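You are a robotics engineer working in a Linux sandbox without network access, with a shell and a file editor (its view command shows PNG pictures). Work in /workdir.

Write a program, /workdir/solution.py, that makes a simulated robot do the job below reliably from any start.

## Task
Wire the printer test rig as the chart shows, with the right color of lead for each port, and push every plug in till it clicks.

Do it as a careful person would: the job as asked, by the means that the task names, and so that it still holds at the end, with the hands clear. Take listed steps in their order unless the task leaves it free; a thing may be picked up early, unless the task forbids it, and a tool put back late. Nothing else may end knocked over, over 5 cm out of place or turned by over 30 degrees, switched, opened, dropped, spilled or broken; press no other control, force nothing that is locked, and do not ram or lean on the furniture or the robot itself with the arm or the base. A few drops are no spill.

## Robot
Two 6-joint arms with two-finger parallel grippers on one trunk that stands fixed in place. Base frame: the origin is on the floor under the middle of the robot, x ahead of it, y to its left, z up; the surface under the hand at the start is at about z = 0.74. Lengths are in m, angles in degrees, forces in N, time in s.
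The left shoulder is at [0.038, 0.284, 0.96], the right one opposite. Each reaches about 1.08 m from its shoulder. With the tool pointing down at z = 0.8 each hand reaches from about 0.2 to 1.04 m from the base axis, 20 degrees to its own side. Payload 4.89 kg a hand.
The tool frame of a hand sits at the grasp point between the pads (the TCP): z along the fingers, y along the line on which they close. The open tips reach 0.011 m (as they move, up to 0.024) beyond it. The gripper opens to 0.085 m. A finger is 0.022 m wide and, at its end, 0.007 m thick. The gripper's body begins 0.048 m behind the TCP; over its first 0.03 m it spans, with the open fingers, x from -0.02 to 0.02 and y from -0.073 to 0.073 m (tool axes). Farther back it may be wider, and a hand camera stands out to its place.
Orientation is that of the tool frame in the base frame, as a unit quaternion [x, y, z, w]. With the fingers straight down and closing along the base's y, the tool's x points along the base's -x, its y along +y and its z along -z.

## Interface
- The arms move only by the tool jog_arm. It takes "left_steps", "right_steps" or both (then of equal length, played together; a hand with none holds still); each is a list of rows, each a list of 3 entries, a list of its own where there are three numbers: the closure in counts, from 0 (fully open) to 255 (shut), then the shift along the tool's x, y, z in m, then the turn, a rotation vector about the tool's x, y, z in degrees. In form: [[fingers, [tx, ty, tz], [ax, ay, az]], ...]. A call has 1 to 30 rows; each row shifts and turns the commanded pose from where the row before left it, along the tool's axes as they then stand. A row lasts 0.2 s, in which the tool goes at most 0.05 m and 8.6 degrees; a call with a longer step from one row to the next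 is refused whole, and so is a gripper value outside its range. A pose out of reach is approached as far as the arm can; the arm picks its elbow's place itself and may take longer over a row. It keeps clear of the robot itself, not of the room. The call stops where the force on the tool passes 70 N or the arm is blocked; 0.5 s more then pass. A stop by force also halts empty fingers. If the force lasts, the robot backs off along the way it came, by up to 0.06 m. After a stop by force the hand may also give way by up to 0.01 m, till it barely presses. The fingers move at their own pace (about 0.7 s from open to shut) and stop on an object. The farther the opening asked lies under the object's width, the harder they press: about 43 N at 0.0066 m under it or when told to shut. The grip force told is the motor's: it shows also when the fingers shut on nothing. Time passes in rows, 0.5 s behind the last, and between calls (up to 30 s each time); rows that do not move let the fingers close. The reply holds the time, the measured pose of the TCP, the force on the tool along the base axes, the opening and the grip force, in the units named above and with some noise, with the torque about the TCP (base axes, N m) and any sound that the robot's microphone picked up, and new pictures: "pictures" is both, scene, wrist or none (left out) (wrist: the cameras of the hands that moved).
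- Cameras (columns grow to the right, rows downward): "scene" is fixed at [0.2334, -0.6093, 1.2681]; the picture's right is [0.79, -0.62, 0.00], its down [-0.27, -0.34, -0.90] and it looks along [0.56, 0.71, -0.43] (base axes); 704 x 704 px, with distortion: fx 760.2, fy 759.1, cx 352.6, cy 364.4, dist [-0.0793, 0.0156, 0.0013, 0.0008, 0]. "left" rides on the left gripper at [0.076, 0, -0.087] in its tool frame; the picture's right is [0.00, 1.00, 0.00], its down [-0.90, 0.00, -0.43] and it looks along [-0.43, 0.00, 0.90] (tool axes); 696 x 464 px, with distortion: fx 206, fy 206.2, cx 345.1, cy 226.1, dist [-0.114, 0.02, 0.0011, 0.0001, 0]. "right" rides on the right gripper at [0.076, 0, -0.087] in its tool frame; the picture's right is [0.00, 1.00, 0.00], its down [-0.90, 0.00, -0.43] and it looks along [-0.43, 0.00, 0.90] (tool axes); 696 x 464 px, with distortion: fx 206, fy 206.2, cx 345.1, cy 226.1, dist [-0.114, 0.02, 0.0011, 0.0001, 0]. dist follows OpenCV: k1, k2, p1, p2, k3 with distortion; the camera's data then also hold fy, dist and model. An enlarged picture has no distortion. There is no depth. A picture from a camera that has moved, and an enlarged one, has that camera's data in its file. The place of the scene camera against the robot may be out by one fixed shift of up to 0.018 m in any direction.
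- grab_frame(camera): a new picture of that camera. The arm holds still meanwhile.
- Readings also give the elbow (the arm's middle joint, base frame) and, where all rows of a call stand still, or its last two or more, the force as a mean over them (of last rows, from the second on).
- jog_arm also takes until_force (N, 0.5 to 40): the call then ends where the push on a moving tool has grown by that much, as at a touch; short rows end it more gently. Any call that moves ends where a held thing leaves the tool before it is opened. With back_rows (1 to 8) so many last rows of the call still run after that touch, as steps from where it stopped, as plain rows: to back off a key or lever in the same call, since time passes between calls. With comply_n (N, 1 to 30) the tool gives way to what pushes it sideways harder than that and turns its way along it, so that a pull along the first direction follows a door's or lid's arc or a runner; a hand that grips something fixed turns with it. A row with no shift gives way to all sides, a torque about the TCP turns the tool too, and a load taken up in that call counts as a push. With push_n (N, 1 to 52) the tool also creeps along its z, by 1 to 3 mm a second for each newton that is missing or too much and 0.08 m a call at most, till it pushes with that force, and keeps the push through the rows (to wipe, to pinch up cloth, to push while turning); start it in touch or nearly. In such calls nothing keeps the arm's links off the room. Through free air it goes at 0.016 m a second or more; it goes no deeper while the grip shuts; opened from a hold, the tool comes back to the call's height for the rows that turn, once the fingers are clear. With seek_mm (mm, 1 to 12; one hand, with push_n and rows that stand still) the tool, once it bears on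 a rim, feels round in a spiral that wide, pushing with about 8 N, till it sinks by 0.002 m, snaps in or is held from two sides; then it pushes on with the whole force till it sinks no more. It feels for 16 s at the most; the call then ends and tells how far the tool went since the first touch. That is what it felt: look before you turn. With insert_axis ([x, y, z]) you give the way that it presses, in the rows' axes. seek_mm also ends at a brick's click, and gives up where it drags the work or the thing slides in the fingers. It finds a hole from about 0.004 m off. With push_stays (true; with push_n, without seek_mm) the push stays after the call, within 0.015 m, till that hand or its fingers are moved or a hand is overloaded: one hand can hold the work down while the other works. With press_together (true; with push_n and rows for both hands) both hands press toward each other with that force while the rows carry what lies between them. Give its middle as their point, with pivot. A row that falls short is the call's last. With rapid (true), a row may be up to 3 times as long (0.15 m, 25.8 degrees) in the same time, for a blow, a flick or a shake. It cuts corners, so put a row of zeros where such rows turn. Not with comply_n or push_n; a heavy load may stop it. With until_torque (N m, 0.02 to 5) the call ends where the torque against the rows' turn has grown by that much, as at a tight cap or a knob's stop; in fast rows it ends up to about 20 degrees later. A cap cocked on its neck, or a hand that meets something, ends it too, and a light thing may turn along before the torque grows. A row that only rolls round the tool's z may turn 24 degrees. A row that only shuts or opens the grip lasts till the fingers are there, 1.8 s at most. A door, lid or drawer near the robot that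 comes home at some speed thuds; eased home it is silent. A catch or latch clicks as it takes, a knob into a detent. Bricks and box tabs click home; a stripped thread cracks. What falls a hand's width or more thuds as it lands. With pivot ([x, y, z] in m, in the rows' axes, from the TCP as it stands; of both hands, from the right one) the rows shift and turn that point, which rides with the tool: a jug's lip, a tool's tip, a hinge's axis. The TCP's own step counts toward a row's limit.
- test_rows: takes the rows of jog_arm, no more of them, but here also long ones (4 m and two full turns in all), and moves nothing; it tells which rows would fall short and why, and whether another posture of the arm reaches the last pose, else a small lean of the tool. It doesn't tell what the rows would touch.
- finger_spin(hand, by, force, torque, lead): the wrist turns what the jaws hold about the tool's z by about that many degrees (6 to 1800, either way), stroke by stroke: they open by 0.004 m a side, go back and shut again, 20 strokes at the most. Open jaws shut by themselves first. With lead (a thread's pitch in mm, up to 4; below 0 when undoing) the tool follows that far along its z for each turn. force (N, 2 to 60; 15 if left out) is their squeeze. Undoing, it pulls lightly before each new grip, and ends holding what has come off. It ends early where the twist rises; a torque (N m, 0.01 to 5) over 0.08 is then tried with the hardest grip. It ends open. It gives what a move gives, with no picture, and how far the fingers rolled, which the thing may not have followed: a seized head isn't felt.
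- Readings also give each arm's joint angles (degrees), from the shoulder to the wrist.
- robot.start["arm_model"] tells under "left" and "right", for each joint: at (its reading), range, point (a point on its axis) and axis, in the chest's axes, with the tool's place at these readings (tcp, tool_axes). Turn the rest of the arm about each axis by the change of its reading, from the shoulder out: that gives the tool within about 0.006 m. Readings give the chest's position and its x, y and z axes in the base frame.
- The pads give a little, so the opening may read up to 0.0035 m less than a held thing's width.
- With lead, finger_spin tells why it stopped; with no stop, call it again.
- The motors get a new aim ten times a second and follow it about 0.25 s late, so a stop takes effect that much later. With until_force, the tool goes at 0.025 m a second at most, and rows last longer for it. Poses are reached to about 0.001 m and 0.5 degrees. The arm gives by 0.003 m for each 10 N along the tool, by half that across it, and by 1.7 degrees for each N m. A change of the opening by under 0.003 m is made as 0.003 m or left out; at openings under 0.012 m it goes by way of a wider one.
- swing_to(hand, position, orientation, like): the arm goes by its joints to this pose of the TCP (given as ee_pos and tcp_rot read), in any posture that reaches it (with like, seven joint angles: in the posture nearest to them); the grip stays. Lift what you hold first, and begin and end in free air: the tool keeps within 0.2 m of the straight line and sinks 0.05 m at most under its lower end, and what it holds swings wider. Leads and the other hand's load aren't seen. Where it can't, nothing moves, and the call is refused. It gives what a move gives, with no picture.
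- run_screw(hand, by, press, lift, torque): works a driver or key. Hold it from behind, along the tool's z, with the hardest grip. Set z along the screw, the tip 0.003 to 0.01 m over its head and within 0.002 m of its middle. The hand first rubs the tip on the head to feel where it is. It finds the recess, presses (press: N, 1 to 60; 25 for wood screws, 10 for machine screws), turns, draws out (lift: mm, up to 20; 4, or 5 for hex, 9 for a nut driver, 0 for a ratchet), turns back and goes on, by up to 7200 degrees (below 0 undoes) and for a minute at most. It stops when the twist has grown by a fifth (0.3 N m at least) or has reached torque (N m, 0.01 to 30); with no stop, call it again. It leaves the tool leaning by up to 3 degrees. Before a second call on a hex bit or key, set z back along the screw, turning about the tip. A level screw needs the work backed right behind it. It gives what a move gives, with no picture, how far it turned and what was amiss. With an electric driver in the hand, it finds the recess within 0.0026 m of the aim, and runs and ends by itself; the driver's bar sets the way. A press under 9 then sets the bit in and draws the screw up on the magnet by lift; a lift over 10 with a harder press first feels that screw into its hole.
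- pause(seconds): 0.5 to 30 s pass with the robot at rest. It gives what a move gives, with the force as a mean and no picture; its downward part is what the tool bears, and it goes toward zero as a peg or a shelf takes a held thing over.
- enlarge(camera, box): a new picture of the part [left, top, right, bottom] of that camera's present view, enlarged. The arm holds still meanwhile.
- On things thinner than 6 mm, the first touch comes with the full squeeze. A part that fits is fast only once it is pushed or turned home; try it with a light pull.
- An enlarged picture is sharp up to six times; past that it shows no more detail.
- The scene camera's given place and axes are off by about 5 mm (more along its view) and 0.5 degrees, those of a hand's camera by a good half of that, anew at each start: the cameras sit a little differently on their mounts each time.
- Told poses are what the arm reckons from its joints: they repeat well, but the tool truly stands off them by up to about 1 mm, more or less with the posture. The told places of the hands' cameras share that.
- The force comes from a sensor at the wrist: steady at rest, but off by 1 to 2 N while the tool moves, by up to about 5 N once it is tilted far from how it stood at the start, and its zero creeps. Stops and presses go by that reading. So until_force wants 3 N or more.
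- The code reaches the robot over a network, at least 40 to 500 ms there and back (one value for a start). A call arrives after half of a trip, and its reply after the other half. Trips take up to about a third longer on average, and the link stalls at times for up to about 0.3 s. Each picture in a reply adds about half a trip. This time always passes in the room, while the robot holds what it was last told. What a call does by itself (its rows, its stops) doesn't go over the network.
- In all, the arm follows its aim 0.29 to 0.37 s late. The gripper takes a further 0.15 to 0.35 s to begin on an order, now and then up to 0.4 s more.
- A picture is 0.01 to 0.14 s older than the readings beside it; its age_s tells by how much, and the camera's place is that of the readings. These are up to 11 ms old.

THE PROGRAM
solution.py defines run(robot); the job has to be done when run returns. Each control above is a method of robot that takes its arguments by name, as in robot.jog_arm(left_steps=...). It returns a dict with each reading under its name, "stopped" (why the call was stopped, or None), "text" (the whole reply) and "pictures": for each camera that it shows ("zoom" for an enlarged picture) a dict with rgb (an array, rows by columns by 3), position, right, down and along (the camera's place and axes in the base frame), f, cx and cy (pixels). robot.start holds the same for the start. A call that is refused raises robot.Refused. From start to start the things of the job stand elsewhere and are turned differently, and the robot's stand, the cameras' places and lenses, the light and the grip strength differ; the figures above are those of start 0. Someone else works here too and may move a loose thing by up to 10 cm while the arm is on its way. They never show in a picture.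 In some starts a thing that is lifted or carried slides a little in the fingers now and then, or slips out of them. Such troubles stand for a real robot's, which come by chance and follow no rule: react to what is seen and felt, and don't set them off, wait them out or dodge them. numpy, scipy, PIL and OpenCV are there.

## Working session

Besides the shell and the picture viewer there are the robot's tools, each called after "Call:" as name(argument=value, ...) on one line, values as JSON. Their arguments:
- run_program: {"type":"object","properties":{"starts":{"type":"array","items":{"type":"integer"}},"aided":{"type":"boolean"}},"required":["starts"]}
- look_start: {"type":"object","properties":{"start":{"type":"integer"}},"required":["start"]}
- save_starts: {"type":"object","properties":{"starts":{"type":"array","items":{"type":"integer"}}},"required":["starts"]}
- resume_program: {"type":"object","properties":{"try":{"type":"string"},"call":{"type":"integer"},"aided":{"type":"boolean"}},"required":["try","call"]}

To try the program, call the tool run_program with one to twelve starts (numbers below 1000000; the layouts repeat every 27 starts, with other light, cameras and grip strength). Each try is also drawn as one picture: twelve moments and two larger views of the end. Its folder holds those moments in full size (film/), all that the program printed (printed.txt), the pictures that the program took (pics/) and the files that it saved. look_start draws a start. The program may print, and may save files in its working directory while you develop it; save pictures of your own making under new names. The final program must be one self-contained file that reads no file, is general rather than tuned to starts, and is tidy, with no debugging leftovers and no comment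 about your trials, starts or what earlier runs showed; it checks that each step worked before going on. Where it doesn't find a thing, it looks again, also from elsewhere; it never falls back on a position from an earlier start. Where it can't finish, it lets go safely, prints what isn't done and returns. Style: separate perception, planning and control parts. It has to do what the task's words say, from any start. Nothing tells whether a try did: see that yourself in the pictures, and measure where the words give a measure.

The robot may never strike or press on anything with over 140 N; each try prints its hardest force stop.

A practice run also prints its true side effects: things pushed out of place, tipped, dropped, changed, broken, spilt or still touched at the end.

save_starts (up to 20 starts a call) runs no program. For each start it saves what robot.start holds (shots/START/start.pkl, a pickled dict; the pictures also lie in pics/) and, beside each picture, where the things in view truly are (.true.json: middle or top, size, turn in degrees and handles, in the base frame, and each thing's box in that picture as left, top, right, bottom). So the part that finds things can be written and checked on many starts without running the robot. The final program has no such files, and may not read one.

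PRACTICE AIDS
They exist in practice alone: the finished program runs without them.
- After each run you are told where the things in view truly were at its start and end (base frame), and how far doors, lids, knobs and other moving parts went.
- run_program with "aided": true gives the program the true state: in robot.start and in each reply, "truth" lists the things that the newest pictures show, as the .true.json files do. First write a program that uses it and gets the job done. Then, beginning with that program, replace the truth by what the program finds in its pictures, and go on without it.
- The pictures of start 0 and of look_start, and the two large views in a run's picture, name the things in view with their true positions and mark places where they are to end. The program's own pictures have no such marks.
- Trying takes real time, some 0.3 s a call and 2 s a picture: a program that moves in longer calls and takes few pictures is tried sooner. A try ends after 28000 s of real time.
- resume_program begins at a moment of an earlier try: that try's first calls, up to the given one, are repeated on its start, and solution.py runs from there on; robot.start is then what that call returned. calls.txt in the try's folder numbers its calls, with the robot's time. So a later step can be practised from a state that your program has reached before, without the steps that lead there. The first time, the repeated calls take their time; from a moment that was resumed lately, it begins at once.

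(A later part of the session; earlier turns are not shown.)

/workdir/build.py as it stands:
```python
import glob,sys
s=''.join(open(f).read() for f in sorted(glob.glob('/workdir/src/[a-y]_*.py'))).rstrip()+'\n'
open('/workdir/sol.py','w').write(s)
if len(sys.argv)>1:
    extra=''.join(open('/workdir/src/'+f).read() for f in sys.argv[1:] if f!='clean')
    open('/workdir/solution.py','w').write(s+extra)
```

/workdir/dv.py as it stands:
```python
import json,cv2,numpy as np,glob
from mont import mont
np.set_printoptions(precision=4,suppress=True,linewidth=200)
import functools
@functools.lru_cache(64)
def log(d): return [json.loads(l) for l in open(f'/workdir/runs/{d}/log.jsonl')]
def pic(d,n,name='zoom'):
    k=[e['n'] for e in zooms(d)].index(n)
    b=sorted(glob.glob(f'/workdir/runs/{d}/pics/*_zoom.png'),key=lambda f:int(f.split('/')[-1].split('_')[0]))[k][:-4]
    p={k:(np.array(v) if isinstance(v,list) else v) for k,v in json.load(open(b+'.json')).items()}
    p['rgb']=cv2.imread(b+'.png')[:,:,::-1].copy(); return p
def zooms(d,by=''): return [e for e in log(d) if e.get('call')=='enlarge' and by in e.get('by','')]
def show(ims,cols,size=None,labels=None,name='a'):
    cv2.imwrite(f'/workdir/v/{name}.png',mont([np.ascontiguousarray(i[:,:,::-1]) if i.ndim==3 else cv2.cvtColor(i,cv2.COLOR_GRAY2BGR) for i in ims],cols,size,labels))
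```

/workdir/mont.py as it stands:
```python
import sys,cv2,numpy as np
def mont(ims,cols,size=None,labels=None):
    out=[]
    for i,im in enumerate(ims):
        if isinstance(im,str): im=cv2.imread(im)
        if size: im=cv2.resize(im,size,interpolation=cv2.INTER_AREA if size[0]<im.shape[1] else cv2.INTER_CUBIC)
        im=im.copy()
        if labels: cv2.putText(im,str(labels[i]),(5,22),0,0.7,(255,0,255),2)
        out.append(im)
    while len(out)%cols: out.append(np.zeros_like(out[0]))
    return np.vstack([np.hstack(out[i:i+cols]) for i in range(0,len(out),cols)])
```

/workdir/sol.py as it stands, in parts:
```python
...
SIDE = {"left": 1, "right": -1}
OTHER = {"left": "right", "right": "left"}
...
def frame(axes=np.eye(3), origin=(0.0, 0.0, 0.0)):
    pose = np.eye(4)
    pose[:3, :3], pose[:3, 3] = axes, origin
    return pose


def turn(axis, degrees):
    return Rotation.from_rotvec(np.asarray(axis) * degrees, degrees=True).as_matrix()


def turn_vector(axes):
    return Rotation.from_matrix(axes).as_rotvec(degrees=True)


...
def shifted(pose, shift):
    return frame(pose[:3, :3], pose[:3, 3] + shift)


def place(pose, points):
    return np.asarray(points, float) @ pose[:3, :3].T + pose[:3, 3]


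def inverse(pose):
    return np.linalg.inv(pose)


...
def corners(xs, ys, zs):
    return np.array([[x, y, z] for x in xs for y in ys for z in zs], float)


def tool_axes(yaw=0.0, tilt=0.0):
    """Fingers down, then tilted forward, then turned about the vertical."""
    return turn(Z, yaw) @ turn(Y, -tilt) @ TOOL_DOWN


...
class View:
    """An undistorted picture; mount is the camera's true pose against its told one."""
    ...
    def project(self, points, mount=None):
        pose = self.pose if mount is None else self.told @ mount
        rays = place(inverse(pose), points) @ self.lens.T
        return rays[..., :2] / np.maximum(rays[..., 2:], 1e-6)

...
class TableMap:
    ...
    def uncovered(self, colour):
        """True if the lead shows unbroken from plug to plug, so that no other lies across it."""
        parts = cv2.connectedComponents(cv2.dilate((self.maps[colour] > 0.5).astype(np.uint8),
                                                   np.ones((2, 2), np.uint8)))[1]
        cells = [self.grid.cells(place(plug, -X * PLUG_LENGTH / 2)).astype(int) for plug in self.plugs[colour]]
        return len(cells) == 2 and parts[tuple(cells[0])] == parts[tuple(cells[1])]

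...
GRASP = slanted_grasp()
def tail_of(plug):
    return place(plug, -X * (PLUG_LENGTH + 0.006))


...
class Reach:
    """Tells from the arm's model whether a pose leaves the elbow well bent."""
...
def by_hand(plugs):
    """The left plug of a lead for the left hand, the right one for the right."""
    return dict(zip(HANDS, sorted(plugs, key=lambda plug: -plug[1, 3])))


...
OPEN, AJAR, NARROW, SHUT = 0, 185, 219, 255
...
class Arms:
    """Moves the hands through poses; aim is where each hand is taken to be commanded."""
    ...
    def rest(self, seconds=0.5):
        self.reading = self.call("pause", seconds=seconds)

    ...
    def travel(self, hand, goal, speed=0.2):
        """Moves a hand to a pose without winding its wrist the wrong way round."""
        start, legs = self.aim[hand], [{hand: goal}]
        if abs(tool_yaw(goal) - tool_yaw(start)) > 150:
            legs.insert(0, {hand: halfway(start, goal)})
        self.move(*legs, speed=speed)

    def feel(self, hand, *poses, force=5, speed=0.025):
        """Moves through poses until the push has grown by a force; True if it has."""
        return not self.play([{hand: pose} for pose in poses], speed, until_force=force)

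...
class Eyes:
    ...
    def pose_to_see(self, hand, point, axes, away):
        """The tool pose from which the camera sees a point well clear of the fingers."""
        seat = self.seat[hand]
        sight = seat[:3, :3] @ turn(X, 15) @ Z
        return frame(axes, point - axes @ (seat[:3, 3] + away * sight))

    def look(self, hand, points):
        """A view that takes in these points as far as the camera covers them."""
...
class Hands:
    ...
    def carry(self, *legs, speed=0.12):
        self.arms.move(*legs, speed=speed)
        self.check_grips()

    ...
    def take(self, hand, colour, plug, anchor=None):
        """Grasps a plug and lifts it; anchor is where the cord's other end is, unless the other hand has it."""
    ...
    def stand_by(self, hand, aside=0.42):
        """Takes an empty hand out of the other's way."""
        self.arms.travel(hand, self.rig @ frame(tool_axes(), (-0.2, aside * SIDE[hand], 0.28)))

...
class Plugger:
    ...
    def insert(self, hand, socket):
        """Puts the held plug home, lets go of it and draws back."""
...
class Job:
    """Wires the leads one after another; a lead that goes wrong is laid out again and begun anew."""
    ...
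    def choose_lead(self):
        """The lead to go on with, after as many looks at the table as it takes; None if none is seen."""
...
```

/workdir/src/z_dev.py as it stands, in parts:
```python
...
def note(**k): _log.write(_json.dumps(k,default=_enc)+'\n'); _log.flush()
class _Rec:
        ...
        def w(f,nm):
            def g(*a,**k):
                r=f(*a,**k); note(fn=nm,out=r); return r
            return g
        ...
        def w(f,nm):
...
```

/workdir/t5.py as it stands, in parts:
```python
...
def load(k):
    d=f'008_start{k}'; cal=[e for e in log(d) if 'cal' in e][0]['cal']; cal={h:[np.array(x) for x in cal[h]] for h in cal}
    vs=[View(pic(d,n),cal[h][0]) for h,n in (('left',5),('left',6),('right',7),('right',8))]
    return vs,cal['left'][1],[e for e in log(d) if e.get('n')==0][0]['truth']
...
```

View /workdir/v/a.png

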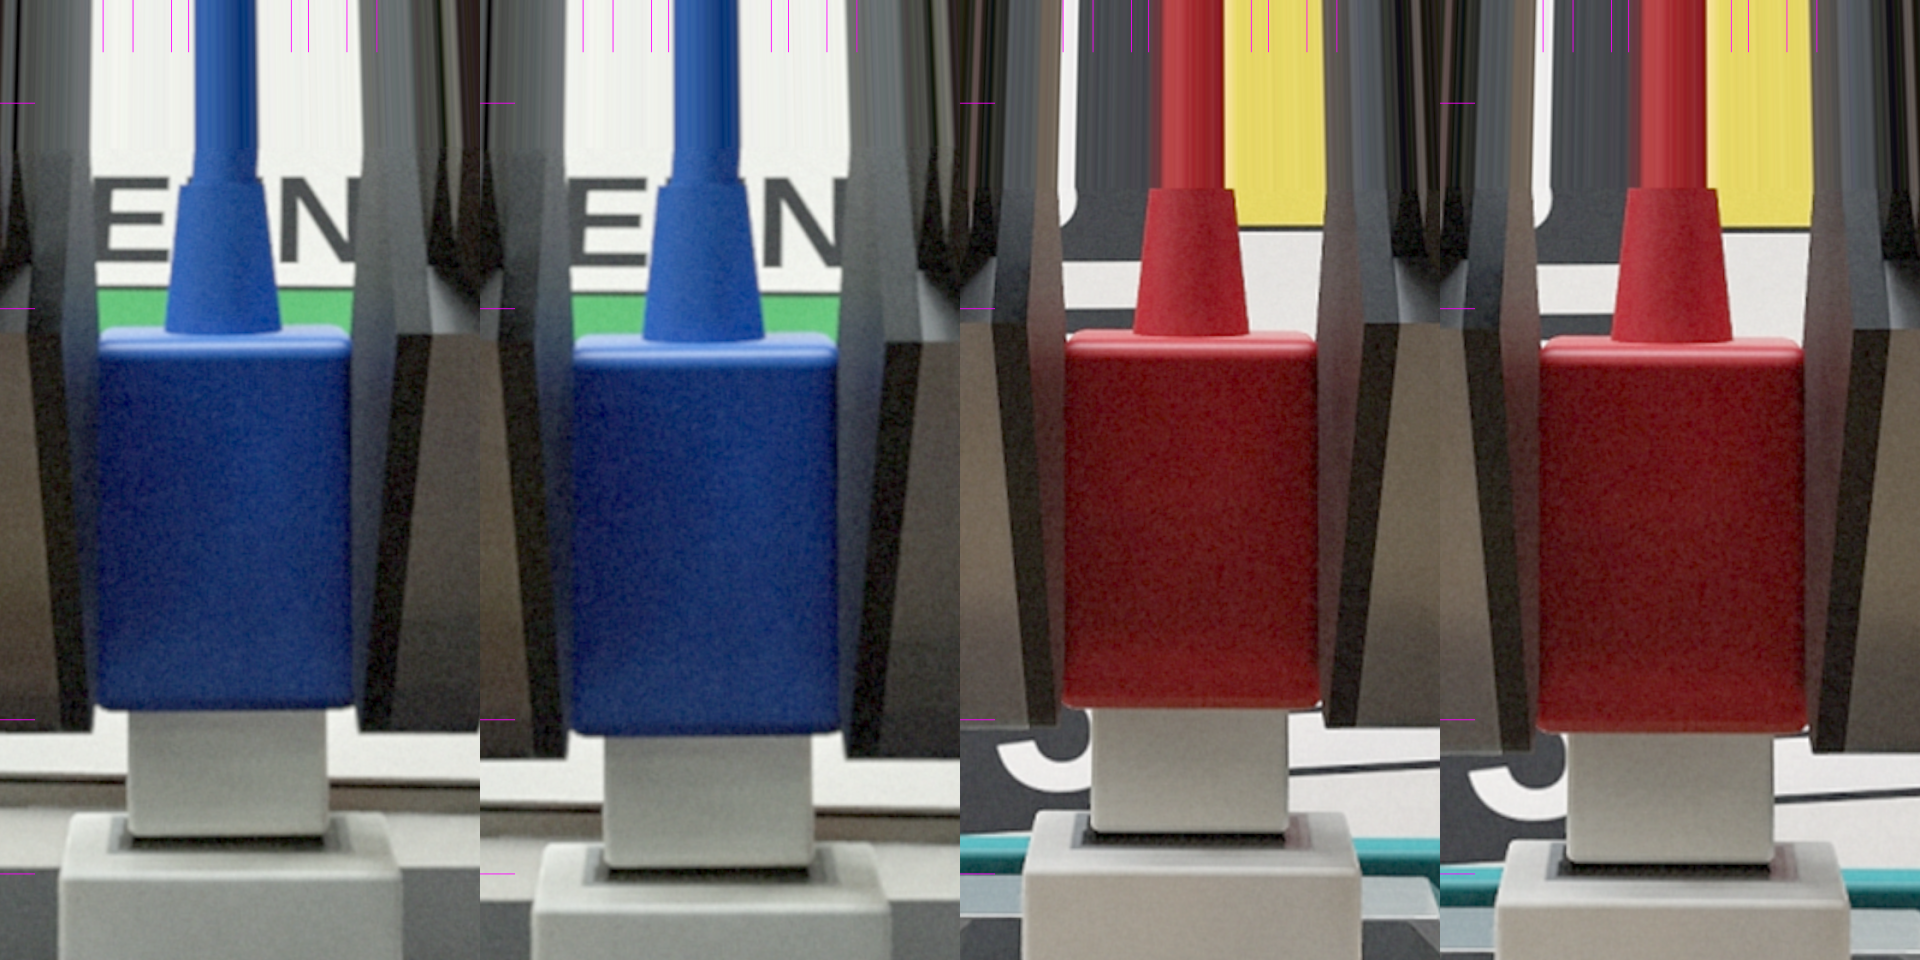

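```bash
cd /workdir; cat > src/f_held.py <<'E'

# ----------------------------------------------------------------------------
# Perception: a plug between the fingers
# ----------------------------------------------------------------------------

def plug_edges():
    """The edges that show on a plug seen from a flat side: points along each, and the picture axis across it."""
    def line(a, b):
        return np.linspace(a, b, 12) / 1000

    across = [line((x, -y, z), (x, y, z)) for x, y, z in ((0, 5.5, 5.5), (8.3, 5, 2.8), (-21.5, 6, 5.5))]
    across += [np.concatenate([line((-21.8, -6.5, -5.3), (-21.8, -4.2, -5.3))[::2],
                               line((-21.8, 4.2, -5.3), (-21.8, 6.5, -5.3))[::2]])]
    along = [line((x0, side * y0, z), (x1, side * y1, z)) for side in (-1, 1)
             for x0, y0, x1, y1, z in ((-2, 7.5, -10, 7.5, 5), (-11, 7.5, -19, 7.5, 5), (2, 6, 7, 6, 2.5),
                                       (-25, 3.2, -30.5, 2.6, 0))]
    return [(points, 1) for points in across] + [(points, 0) for points in along]
E
cat > t9.py <<'E'
from sol import *
from dv import show
import pickle,time,sys
exec(open('src/f_held.py').read())
S=pickle.load(open('/tmp/inh.pkl','rb'))
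def fit(view,plug):
    image=np.log(cv2.GaussianBlur(view.rgb.astype(np.float32),(0,0),1.2)+12)
    slopes=[cv2.Sobel(image,cv2.CV_32F,1-axis,axis)/8 for axis in (0,1)]
    edges=plug_edges()
    def scores(vals):
        x,y,z,p=vals.T[:,:,None]; c,s=np.cos(np.radians(p)),np.sin(np.radians(p)); total=0
        for pts,axis in edges:
            px,py,pz=pts.T+np.array([[0.011],[0],[0]])
            P=np.stack([x+c*px+s*pz-0.011,y+py,z-s*px+c*pz],-1)
            uv=view.project(place(plug,P)).astype(np.float32)
            g=np.concatenate([cv2.remap(slopes[axis],u[...,0],u[...,1],cv2.INTER_LINEAR) for u in np.array_split(uv,len(uv)//30000+1)]).mean(1)
            m=np.linalg.norm(g,axis=1); total=total+m/(m+0.08)
        return total
    def grid(*a): return np.stack(np.meshgrid(*a,indexing='ij'),-1).reshape(-1,4)
    rows=slopes[0][::4].astype(np.float32)
    ys=np.arange(-0.002,0.0021,0.00005); mid=view.project(place(plug,[(-0.011,y,0.005) for y in ys]))[:,0]
    def sym(c):
        d=np.arange(5,230); a=np.array([np.interp(c+d,np.arange(rows.shape[1]),r) for r in rows[...,1]]); b=np.array([np.interp(c-d,np.arange(rows.shape[1]),r) for r in rows[...,1]])
        return -(np.tanh(a*10)*np.tanh(b*10)).sum()
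    y=ys[np.argmax([sym(c) for c in mid])]
    G=grid(np.arange(-0.008,0.0121,0.00025),[y],np.arange(-0.008,0.0081,0.001),np.arange(-36,37,4.0))
    sc=scores(G); best=[]
    for v in G[np.argsort(-sc)[:12]]:
        for k in (1,0.5,0.25):
            H=v+k*grid(np.arange(-2,3)*0.00015,np.arange(-1,2)*0.0001,np.arange(-2,3)*0.0005,np.arange(-2,3)*2.0)
            h=scores(H); v=H[h.argmax()]
        best.append((h.max(),v))
    return max(best,key=lambda b:b[0])
if __name__=='__main__':
    R=[]
    for k,s in enumerate(S):
        t=time.time(); v=View(s['pic'],s['mount']); plug=s['tool']@inverse(GRASP)
        sc,val=fit(v,plug); c=place(inverse(plug),s['truth']['centre'])*1000-[-10.9,0,0]
        R.append([sc,*val[:3]*1000,val[3],*c,s['truth']['tilt']])
        if s['truth']['tilt']>5 or abs(val[3])>6 or abs(val[2]*1000-c[2])>1.5 or abs(val[0]*1000-c[0])>1.5: print(k,s['d'],s['n'],np.round(R[-1],1),round(time.time()-t,1))
    R=np.array(R); n=R[:,8]<=3; print('nominal',n.sum(),np.median(R[n],0),np.std(R[n],0), np.std(R[n,3]-R[n,7]),R[:,0].min())
E
python build.py; python t9.py
```

```text
0 014_start0 48 [ 8.9  0.3 -0.1 -2.3  0.5  0.1  0.7 -0.6  1. ] 0.9
2 014_start0 97 [ 9.1  0.2 -0.3 -2.4  0.5  0.1  0.2 -0.1  0. ] 0.8
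4 014_start0 136 [ 7.6 -0.1 -0.3 -3.6  3.5 -0.5  0.5 -0.6  1. ] 0.7
5 014_start0 145 [ 6.4  1.6 -0.8 -2.  -8.5  1.   0.5 -0.8  1. ] 0.7
6 014_start0 185 [ 9.   1.  -0.5 -3.1  0.   0.9  0.6 -0.1  1. ] 0.8
8 014_start0 234 [ 8.3  0.2 -0.3 -1.5 -9.5 -0.6  0.4 -0.5  0. ] 0.7
10 014_start2 48 [ 8.6  1.4 -0.3 -1.4 -9.   0.1  0.4 -0.6  0. ] 0.8
12 014_start2 107 [ 8.8  1.   0.  -1.8  0.5  0.6  0.6 -0.   1. ] 0.9
16 014_start2 185 [ 6.7  1.9 -0.3 -5.5 -5.5 -0.2  0.7 -0.1  1. ] 1.1
17 014_start2 194 [ 6.2  0.6 -0.3 -3.3  4.5 -0.1  0.4 -0.2  1. ] 1.1
18 014_start4 48 [ 8.  -0.4 -0.5 -3.1  2.5  0.6  1.1 -0.2  2. ] 1.1
22 014_start4 146 [ 8.9 -1.3 -0.5  0.3  9.5  0.8  1.2  0.7  1. ] 0.8
24 014_start4 185 [ 6.2  1.6 -0.4 -6.4 -3.5  1.5  0.1  0.6  1. ] 0.8
25 014_start4 194 [ 6.9 -0.3 -0.4 -4.2 -5.  -0.  -0.2 -1.4  1. ] 0.8
26 014_start4 256 [ 8.4 -1.4 -0.5  1.6  6.   0.5  0.6  0.5  1. ] 0.8
27 014_start4 265 [ 8.9  0.  -0.2  1.2 -2.5  0.6 -0.1 -1.2  1. ] 0.8
28 014_start9 48 [ 6.2  0.4  0.  -0.1  8.5 -0.9  0.2 -0.1  1. ] 0.7
29 014_start9 57 [ 6.4  0.9 -0.4 -3.9  4.5  0.2 -0.5  0.1  0. ] 0.8
30 014_start9 87 [ 8.2  2.3  0.   1.4 -9.   1.   0.1 -0.4  3. ] 0.8
31 014_start9 96 [ 7.2  1.3 -0.1 -6.7 -3.  -0.3 -0.6  1.   0. ] 0.8
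33 014_start9 179 [ 8.4  1.1 -0.9 -1.2  1.5  0.7 -0.5  0.9  0. ] 0.9
34 014_start9 209 [ 7.3  2.2  0.3 -4.4  3.5  0.   0.9 -0.4  1. ] 0.7
35 014_start9 218 [ 7.9  1.7 -0.5 -1.6  4.5  1.2 -0.6  0.7  0. ] 0.9
36 017_start1 70 [ 6.8  0.5 -0.4 -1.5  4.  -0.5  0.2  0.1  2. ] 0.9
38 017_start1 181 [ 8.8 -0.2 -0.4  0.9  8.  -0.7 -0.1 -0.3  0. ] 1.0
42 017_start1 287 [ 8.9  1.  -0.3 -2.   0.   0.2 -0.4 -0.4  1. ] 0.7
45 017_start3 89 [ 8.5  1.  -0.6 -0.1 -1.5  0.5 -0.6 -1.   8. ] 1.1
49 017_start3 284 [ 8.8  3.6 -0.4 -1.9 -7.   1.7 -0.7 -1.1  5. ] 1.0
50 017_start3 293 [ 8.9  0.9  0.6 -0.2 -6.5 -0.3  0.5  0.4  5. ] 1.1
53 017_start5 187 [ 8.3  1.7 -0.5 -1.4 -1.   0.8 -0.1  0.4  3. ] 1.0
54 017_start5 196 [ 8.5  0.9  0.2  4.  -1.5  1.5 -0.2  1.  12. ] 1.0
61 017_start6 175 [  5.8  -0.6   0.7   7.6 -23.5   0.1  -0.1   0.2   1. ] 1.1
62 017_start6 205 [ 8.6  0.7 -0.2 -1.9 -2.5  0.3 -0.8  0.1  1. ] 1.0
66 017_start6 481 [ 8.8 -0.4 -0.2 -0.4  7.5  0.5 -0.6 -0.1  3. ] 1.0
68 017_start6 608 [ 8.4 -0.7  0.1  6.  28.5 -0.1 -0.4  5.3 27. ] 1.0
69 017_start6 673 [ 8.9 -0.2 -0.   4.  26.5 -0.3 -0.3  2.9 23. ] 1.0
70 017_start6 768 [ 8.9 -0.5 -0.1  5.1 24.  -0.1 -0.5  4.7 23. ] 1.0
71 017_start6 792 [ 8.9  1.1 -0.1  2.3 22.   0.8 -0.4  3.  18. ] 1.0
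72 018_start1 275 [ 6.6 -0.4 -0.2 -3.3  9.5  0.3 -0.4 -0.5  1. ] 1.0
73 018_start1 284 [ 7.8  1.4 -0.8 -0.1  7.   0.7 -0.4 -0.2  0. ] 0.9
74 018_start1 314 [ 7.5 -0.9 -0.5 -2.3  3.5 -0.7 -0.2  0.4  1. ] 0.7
76 018_start1 353 [ 8.8 -0.1 -0.2 -0.9  9.5  0.2  0.4 -0.5  1. ] 0.8
77 018_start1 362 [ 8.1  1.3 -0.8  0.1 -9.  -0.3  0.5  0.1  0. ] 0.7
79 018_start1 421 [ 8.6  0.2 -0.9  0.4 11.   0.   0.2 -0.3  1. ] 0.7
80 018_start1 699 [ 8.9  0.1 -0.3  0.5 -6.  -0.2  0.4  1.7 13. ] 0.8
81 018_start1 724 [ 8.9  1.4 -1.1  0.8 -6.5 -0.6 -0.2  1.9 11. ] 0.7
83 018_start1 831 [ 8.8  1.  -0.8 -0.1  9.5 -0.3 -0.3  1.6  8. ] 0.7
84 018_start3 192 [ 8.8  0.7 -0.5 -0.8  9.5 -0.3 -0.7  0.1  0. ] 0.7
90 018_start5 259 [ 9.1  1.3 -0.5 -1.8 -0.5  0.5 -0.2  0.3  4. ] 0.7
92 018_start5 308 [ 7.1  0.5 -0.2 -3.1  5.5 -0.6  0.4 -0.1  1. ] 1.1
93 018_start5 317 [ 5.7 -4.  -0.5 -9.8 12.5  0.3 -0.1 -0.6  3. ] 1.1
94 018_start5 347 [  7.5   8.3  -0.7  -3.9 -11.5   7.6  -0.8  -2.4  21. ] 1.1
95 018_start5 395 [ 8.6 -0.1 -0.6  0.   7.5 -0.6 -0.2  1.   6. ] 1.1
96 018_start5 406 [ 8.6  0.6  0.1  0.4 -8.   1.  -0.3 -0.3 10. ] 1.2
97 018_start6 99 [ 8.6 -0.6 -0.3  3.9 24.  -1.  -0.6  4.2 23. ] 1.2
100 018_start6 279 [ 7.7  0.1 -0.7 -2.1  6.  -0.7 -0.7 -0.1  1. ] 1.1
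101 018_start6 288 [ 6.7 -2.3  1.   8.  -4.5  0.  -0.2  0.2  1. ] 1.1
102 018_start6 318 [ 8.9  0.2  0.2 -1.9  3.5 -0.5  0.1 -0.1  1. ] 1.1
103 018_start6 327 [ 8.5 -0.3  0.6 -3.6  2.  -0.6 -0.3 -1.2  3. ] 1.1
104 018_start6 367 [ 9.1  1.  -0.2 -1.9 -6.5  0.5 -0.8  0.4  5. ] 1.1
nominal 86 [ 8.4753  0.175  -0.325  -1.25    1.75   -0.0074 -0.0723 -0.1672  1.    ] [0.8688 1.006  0.4079 2.2783 5.2244 0.7348 0.4767 0.4973 0.8375] 2.2655724662520518 5.725532054901123
```

```bash
cd /workdir; mv src/f_held.py f_held_edges.py; python build.py; cat > ik.py <<'E'
from sol import *
import pickle
class IK:
    def __init__(s,k,hand):
        st=pickle.load(open(f'/workdir/shots/{k}/start.pkl','rb')); m=st['arm_model'][hand]
        s.at=np.array(m['at']); s.P=np.array(m['point'])+st['chest position']; s.A=np.array(m['axis']); s.range=np.array(m['range'])
        s.T0=frame(Rotation.from_quat(st[hand+'_tcp_rot']).as_matrix(),np.array(m['tcp'])+st['chest position']); s.q=s.at.copy(); s.reach=Reach(st,hand)
    def fk(s,q,pts=False):
        T=np.eye(4); out=[]
        for p,a,d in zip(s.P,s.A,q-s.at):
            out.append(place(T,p)); R=turn(a/np.linalg.norm(a),d); T=T@frame(R,p-R@p)
        return out if pts else T@s.T0
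    def go(s,goal,n=15):
        a=s.fk(s.q); w=inverse(a)@goal; qs=[]
        for f in np.linspace(0,1,n+1)[1:]:
            g=a@frame(turn(turn_vector(w[:3,:3]),f),w[:3,3]*f)
            def r(x):
                q=np.insert(x,2,0); e=inverse(g)@s.fk(q); return np.r_[e[:3,3]*300,turn_vector(e[:3,:3])]
            x=least_squares(r,np.delete(s.q,2)); s.q=np.insert(x.x,2,0); qs.append(s.q)
        qs=np.array(qs); m=np.minimum(qs-s.range[:,0],s.range[:,1]-qs); m[:,2]=99
        return np.round(s.q),'margin',round(m.min()),'j',m.min(0).argmin()+1,'step',round(np.abs(np.diff(qs,axis=0)).max()),'err',round(x.cost,3)
if __name__=='__main__':
    np.set_printoptions(suppress=True,linewidth=200)
    ik=IK(0,'left'); print(ik.reach.upper,ik.reach.fore,ik.reach.hand,ik.reach.knuckle,ik.reach.offset)
    for x in (0.66,0.74):
      for yaw,tilt in ((-135,-45),(-135,-70),(-120,-70),(-90,-45),(-150,-60)):
        for y in (0.0,0.1):
            ik=IK(0,'left'); ik.go(frame(tool_axes(-90),(x,0.25,0.85)))
            print(x,y,yaw,tilt,*ik.go(frame(tool_axes(yaw,tilt),(x,y,1.31))))
    for x in (0.66,0.74):
      for yaw,tilt in ((45,45),(45,75),(0,45),(-45,45),(90,45),(20,20)):
            ik=IK(0,'right'); print('B',x,yaw,tilt,*ik.go(frame(tool_axes(yaw,tilt),(x,0.05,0.9))))
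E
python ik.py
```

```text
0.4250054515236439 0.391968682480605 0.24202137999999998 0.10000173 -0.13405830999999999/workdir/ik.py:11: RuntimeWarning: invalid value encountered in divide
  out.append(place(T,p)); R=turn(a/np.linalg.norm(a),d); T=T@frame(R,p-R@p)
numpy/linalg/_linalg.py:2431: RuntimeWarning: invalid value encountered in det
  r = _umath_linalg.det(a, signature=signature)
Traceback (most recent call last):
  File "/workdir/ik.py", line 28, in <module>
    ik=IK(0,'left'); ik.go(frame(tool_axes(-90),(x,0.25,0.85)))
                     ~~~~~^^^^^^^^^^^^^^^^^^^^^^^^^^^^^^^^^^^^^
  File "/workdir/ik.py", line 16, in go
    g=a@frame(turn(turn_vector(w[:3,:3]),f),w[:3,3]*f)
                   ~~~~~~~~~~~^^^^^^^^^^
  File "/workdir/sol.py", line 51, in turn_vector
    return Rotation.from_matrix(axes).as_rotvec(degrees=True)
           ~~~~~~~~~~~~~~~~~~~~^^^^^^
  File "scipy/spatial/transform/_rotation.pyx", line 1159, in scipy.spatial.transform._rotation.Rotation.from_matrix
numpy.linalg.LinAlgError: SVD did not converge
```

```bash
cd /workdir; sed -i 's|a/np.linalg.norm(a),d|a/max(np.linalg.norm(a),1e-9),d|' ik.py; python ik.py
```

```text
0.4250054515236439 0.391968682480605 0.24202137999999998 0.10000173 -0.13405830999999999
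0.66 0.0 -135 -45 [  38.   37.    0.   27.   71.  135. -100.] margin 25 j 4 step 10 err 0.0
0.66 0.1 -135 -45 [  31.   22.    0.   52.   88.  133. -110.] margin 37 j 6 step 5 err 0.0
0.66 0.0 -135 -70 [ 42.  33.   0.  48.  88. 160. -98.] margin 10 j 6 step 5 err 0.0
0.66 0.1 -135 -70 [  36.   21.    0.   69.  114.  158. -115.] margin 12 j 6 step 7 err 0.0
0.66 0.0 -120 -70 [ 42.  55.   0.   0.  31. 158. -64.] margin -2 j 4 step 20 err 4.423
0.66 0.1 -120 -70 [ 36.  31.   0.  44.  60. 159. -73.] margin 11 j 6 step 7 err 0.0
0.66 0.0 -90 -45 [ 36.  51.   0.   0.  41. 132. -57.] margin -2 j 4 step 19 err 242.108
0.66 0.1 -90 -45 [ 30.  49.   0.   0.  33. 131. -58.] margin -2 j 4 step 26 err 64.077
0.66 0.0 -150 -60 [  40.   25.    0.   60.  116.  144. -126.] margin 26 j 6 step 6 err 0.0
0.66 0.1 -150 -60 [  32.   15.    0.   75.  129.  140. -136.] margin 30 j 6 step 7 err 0.0
0.74 0.0 -135 -45 [  34.   53.    0.    0.   67.  134. -108.] margin -2 j 4 step 23 err 5.039
0.74 0.1 -135 -45 [  27.   34.    0.   35.   86.  132. -114.] margin 33 j 4 step 6 err 0.0
0.74 0.0 -135 -70 [  38.   43.    0.   33.   94.  159. -109.] margin 11 j 6 step 6 err 0.0
0.74 0.1 -135 -70 [  32.   31.    0.   57.  120.  156. -124.] margin 14 j 6 step 8 err 0.0
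0.74 0.0 -120 -70 [ 38.  58.   0.   0.  53. 161. -82.] margin -2 j 4 step 16 err 24.079
0.74 0.1 -120 -70 [ 32.  42.   0.  29.  64. 160. -83.] margin 10 j 6 step 6 err 0.0
0.74 0.0 -90 -45 [ 34.  53.   0.   0.  54. 136. -66.] margin -2 j 4 step 22 err 417.037
0.74 0.1 -90 -45 [ 27.  52.   0.   0.  46. 135. -67.] margin -2 j 4 step 25 err 179.498
0.74 0.0 -150 -60 [  36.   35.    0.   46.  116.  142. -132.] margin 28 j 6 step 7 err 0.0
0.74 0.1 -150 -60 [  29.   24.    0.   63.  130.  138. -141.] margin 32 j 6 step 7 err 0.0
B 0.66 45 45 [ 23.  36.   0. 104. 183.  75. -16.] margin 58 j 4 step 6 err 0.0
B 0.66 45 75 [ 20.  51.   0. 106. 230.  66.  -7.] margin 43 j 5 step 10 err 0.0
B 0.66 0 45 [ 35.  39.   0.  96. 175. 114.  27.] margin 56 j 6 step 5 err 0.0
B 0.66 -45 45 [ 41.  46.   0.  73. 123. 135.  84.] margin 35 j 6 step 7 err 0.0
B 0.66 90 45 [ 15.  37.   0.  92. 144.  47. -69.] margin 64 j 4 step 5 err 0.0
B 0.66 20 20 [ 29.  36.   0.  87. 143.  93.   8.] margin 72 j 4 step 3 err 0.0
B 0.74 45 45 [ 20.  42.   0.  91. 176.  73. -18.] margin 67 j 4 step 5 err 0.0
B 0.74 45 75 [ 18.  55.   0.  93. 222.  64.  -8.] margin 51 j 5 step 9 err 0.0
B 0.74 0 45 [ 32.  45.   0.  85. 170. 112.  23.] margin 58 j 6 step 5 err 0.0
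B 0.74 -45 45 [ 37.  54.   0.  59. 121. 134.  79.] margin 36 j 6 step 6 err 0.0
B 0.74 90 45 [ 13.  45.   0.  77. 135.  47. -71.] margin 67 j 2 step 5 err 0.0
B 0.74 20 20 [ 26.  43.   0.  74. 137.  92.   6.] margin 69 j 2 step 3 err 0.0
```

```bash
cd /workdir; cat > src/z_hang.py <<'E'

def _exp(robot):
    job=Job(Arms(robot)); arms,hands,rig=job.arms,job.hands,job.rig
    hand='left' if rig[0,3]<0.87 else 'right'; free=OTHER[hand]; sd=SIDE[hand]
    colour='white' if job.table.uncovered('white') else job.choose_lead()
    pl=by_hand(job.table.plugs[colour]); note(fn='exp',hand=hand,colour=colour)
    hands.take(hand,colour,pl[hand],tail_of(pl[free]))
    hands.stand_by(free)
    spot=np.array([rig[0,3]-0.14,0.06*sd,rig[2,3]])
    def A(h): return frame(tool_axes(-150*sd,-60),spot+h*Z)
    arms.feel(hand,shifted(arms.aim[hand],0.1*Z),force=12)
    hands.carry({hand:A(0.3)},speed=0.08)
    arms.feel(hand,A(0.58),force=12)
    note(fn='mark',what='up')
    for _ in range(14): arms.rest(0.5)
    P=place(A(0.58)@inverse(GRASP),-0.05*X)-0.43*Z
    for yaw in (30,-15,-55,85):
        arms.closure[free]=OPEN
        arms.travel(free,job.scout.eyes.pose_to_see(free,P,tool_axes(yaw*sd,35),0.2)); arms.rest(1.0)
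        box=P+corners((-0.05,0.05),(-0.05,0.05),(-0.05,0.05))
        note(fn='mark',what='view',yaw=yaw)
        job.scout.eyes.look(free,box)
        hands.carry({hand:A(0.67)},speed=0.08); arms.rest(0.5)
        job.scout.eyes.look(free,box)
        hands.carry({hand:A(0.58)},speed=0.08)
        for _ in range(4): arms.rest(0.5)
    for _ in range(10): arms.rest(0.5)
_run=_exp
E
python build.py z_dev.py z_hang.py
```

```text
(no output)
```

Call:
run_program(starts=[1,3], aided=true)

```text
start 1: the program ran to its end; ended at 148 s after 110 calls; force stops 0; side effects: rig white lead a is still touched; picture: runs/019_start1/film.png
truly, at the start (base frame, m): motor lead middle [0.664, 0.022, 0.743]; motor plug middle [0.671, 0.245, 0.746], turned 0.0 degrees; motor plug middle [0.642, -0.201, 0.746], turned 172.0 degrees; motor lead middle [0.719, 0.006, 0.743]; motor plug middle [0.723, 0.229, 0.746], turned -1.0 degrees; motor plug middle [0.715, -0.218, 0.746], turned 179.0 degrees; motor lead middle [0.63, 0.138, 0.743]; motor plug middle [0.617, 0.361, 0.746], turned 3.0 degrees; motor plug middle [0.64, -0.085, 0.746], turned 180.0 degrees; motor lead middle [0.753, 0.036, 0.743]; motor plug middle [0.757, 0.259, 0.746], turned -1.0 degrees; motor plug middle [0.748, -0.188, 0.746], turned 179.0 degrees; motor lead middle [0.685, 0.16, 0.743]; motor plug middle [0.68, 0.383, 0.746], turned 1.0 degrees; motor plug middle [0.689, -0.063, 0.746], turned -179.0 degrees; servo middle [0.712, -0.31, 0.749], turned -84.0 degrees
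truly, at the end (base frame, m): motor lead middle [0.663, 0.022, 0.743]; motor plug middle [0.671, 0.245, 0.746], turned 0.0 degrees; motor plug middle [0.642, -0.201, 0.746], turned 172.0 degrees; motor lead middle [0.719, 0.006, 0.743]; motor plug middle [0.723, 0.229, 0.746], turned -1.0 degrees; motor plug middle [0.715, -0.218, 0.746], turned 179.0 degrees; motor lead middle [0.63, 0.138, 0.743]; motor plug middle [0.617, 0.361, 0.746], turned 3.0 degrees; motor plug middle [0.64, -0.085, 0.746], turned 180.0 degrees; motor lead middle [0.753, 0.036, 0.743]; motor plug middle [0.757, 0.259, 0.746], turned -1.0 degrees; motor plug middle [0.748, -0.188, 0.746], turned 179.0 degrees; motor lead middle [0.672, 0.041, 1.108]; motor plug middle [0.719, 0.069, 1.305], turned -59.0 degrees; motor plug middle [0.668, 0.038, 0.884], turned 123.0 degrees; wiring chart middle [1.039, -0.017, 0.873], turned -85.0 degrees

start 3: the program ran to its end; ended at 160 s after 120 calls; force stops 0; side effects: rig white lead b is still touched; picture: runs/019_start3/film.png
truly, at the start (base frame, m): motor lead middle [0.703, -0.084, 0.743]; motor plug middle [0.709, 0.139, 0.746], turned -2.0 degrees; motor plug middle [0.695, -0.308, 0.746], turned 178.0 degrees; motor lead middle [0.778, -0.07, 0.743]; motor plug middle [0.792, 0.153, 0.746], turned -5.0 degrees; motor plug middle [0.767, -0.294, 0.746], turned 177.0 degrees; motor lead middle [0.7, -0.007, 0.744]; motor plug middle [0.695, 0.216, 0.746], turned 0.0 degrees; motor plug middle [0.746, -0.222, 0.746], turned -154.0 degrees; motor lead middle [0.819, 0.039, 0.743]; motor plug middle [0.836, 0.262, 0.746], turned -4.0 degrees; motor plug middle [0.802, -0.184, 0.746], turned 176.0 degrees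; motor lead middle [0.765, 0.039, 0.743]; motor plug middle [0.783, 0.261, 0.746], turned -12.0 degrees; motor plug middle [0.755, -0.184, 0.746], turned 176.0 degrees; servo middle [0.762, -0.41, 0.749], turned -84.0 degrees
truly, at the end (base frame, m): motor lead middle [0.703, -0.084, 0.743]; motor plug middle [0.709, 0.139, 0.746], turned -2.0 degrees; motor plug middle [0.695, -0.308, 0.746], turned 178.0 degrees; motor lead middle [0.778, -0.07, 0.743]; motor plug middle [0.792, 0.153, 0.746], turned -5.0 degrees; motor plug middle [0.767, -0.294, 0.746], turned 177.0 degrees; motor lead middle [0.7, -0.007, 0.744]; motor plug middle [0.695, 0.216, 0.746], turned 0.0 degrees; motor plug middle [0.746, -0.222, 0.746], turned -154.0 degrees; motor lead middle [0.819, 0.039, 0.743]; motor plug middle [0.836, 0.262, 0.746], turned -4.0 degrees; motor plug middle [0.802, -0.184, 0.746], turned 176.0 degrees; motor lead middle [0.72, -0.041, 1.105]; motor plug middle [0.715, -0.039, 0.881], turned 61.0 degrees; motor plug middle [0.767, -0.069, 1.303], turned -120.0 degrees; wiring chart middle [1.115, -0.049, 0.873], turned -78.0 degrees
```

```bash
cd /workdir; python - <<'E'
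from dv import *
ims=[]
for d in ('019_start1','019_start3'):
    L=log(d); on=False; out=[]
    for e in L:
        if e.get('fn')=='mark': on=True; out.append('\n'+e['what'])
        if on and e.get('truth') and 'time' in e:
            pl=[t for t in e['truth'] if t['name']=='motor plug' and 0.8<t['centre'][2]<1.1]
            if pl and e['call']=='pause': t=pl[0]; out.append(f"{e['time']}:({t['centre'][0]*1000:.0f},{t['centre'][1]*1000:.0f} y{t['yaw']:.0f} t{t['tilt']})")
    print(d,' '.join(out))
    ims+=[pic(d,e['n'])['rgb'] for e in zooms(d)[-8:]]
show(ims,4,(400,400))
E
```

```text
019_start1 
up 66.1:(670,15 y125 t3) 67.2:(665,30 y123 t1) 68.3:(661,47 y122 t2) 69.4:(663,57 y122 t4) 70.5:(668,39 y123 t2) 71.7:(667,40 y123 t2) 72.8:(667,40 y123 t2) 73.9:(667,40 y123 t2) 75.0:(667,40 y123 t2) 76.1:(667,40 y123 t2) 77.2:(667,40 y123 t2) 78.4:(667,40 y123 t2) 79.5:(667,40 y123 t2) 80.6:(667,40 y123 t2) 84.9:(667,40 y123 t2) 
view 88.1:(667,40 y123 t2) 91.3:(667,40 y123 t2) 92.5:(667,40 y123 t2) 93.6:(667,40 y123 t2) 94.7:(667,40 y123 t2) 98.2:(667,40 y123 t2) 
view 101.4:(666,38 y123 t2) 104.7:(667,38 y123 t2) 105.8:(667,38 y123 t2) 106.9:(667,38 y123 t2) 108.0:(667,38 y123 t2) 111.5:(667,38 y123 t2) 
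view 114.8:(667,38 y123 t2) 118.0:(667,38 y123 t2) 119.1:(667,38 y123 t2) 120.2:(667,38 y123 t2) 121.3:(667,38 y123 t2) 127.2:(637,61 y120 t5) 
view 130.4:(692,20 y124 t6) 133.7:(649,52 y122 t3) 134.8:(663,37 y123 t1) 135.9:(680,25 y125 t4) 137.0:(683,27 y124 t4) 138.1:(672,39 y123 t3) 139.2:(663,44 y122 t2) 140.3:(668,38 y123 t2) 141.4:(668,38 y123 t2) 142.5:(668,38 y123 t2) 143.6:(668,38 y123 t2) 144.7:(668,38 y123 t2) 145.8:(668,38 y123 t2) 147.0:(668,38 y123 t2) 148.1:(668,38 y123 t2)
019_start3 
up 81.7:(719,-4 y59 t5) 82.8:(706,-36 y62 t1) 83.8:(720,-70 y64 t6) 84.9:(716,1 y59 t5) 86.0:(703,-54 y63 t3) 87.0:(728,-52 y62 t5) 88.1:(707,-5 y59 t4) 89.1:(706,-64 y64 t4) 90.2:(732,-33 y61 t5) 91.2:(697,-18 y61 t2) 92.3:(716,-65 y64 t5) 93.3:(728,-20 y60 t5) 94.4:(692,-35 y62 t1) 95.4:(729,-53 y62 t5) 100.9:(712,-39 y62 t2) 
view 103.8:(713,-38 y62 t2) 106.8:(716,-40 y61 t2) 107.9:(716,-40 y61 t2) 108.9:(716,-40 y61 t2) 110.0:(716,-40 y61 t2) 113.4:(716,-40 y61 t2) 
view 116.5:(716,-39 y62 t2) 119.4:(716,-38 y62 t2) 120.5:(716,-38 y62 t2) 121.5:(716,-38 y62 t2) 122.6:(716,-38 y62 t2) 125.8:(716,-39 y62 t2) 
view 128.8:(717,-39 y62 t2) 131.8:(716,-39 y62 t2) 132.8:(716,-39 y62 t2) 133.8:(716,-39 y62 t2) 134.9:(716,-39 y62 t2) 140.7:(718,-40 y62 t2) 
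view 143.7:(717,-41 y62 t2) 146.7:(715,-39 y61 t2) 147.7:(715,-39 y61 t2) 148.8:(715,-39 y61 t2) 149.8:(715,-39 y61 t2) 150.8:(715,-39 y61 t2) 151.9:(715,-39 y61 t2) 153.0:(715,-39 y61 t2) 154.0:(715,-39 y61 t2) 155.1:(715,-39 y61 t2) 156.1:(715,-39 y61 t2) 157.2:(715,-39 y61 t2) 158.3:(715,-39 y61 t2) 159.3:(715,-39 y61 t2) 160.4:(715,-39 y61 t2)
```

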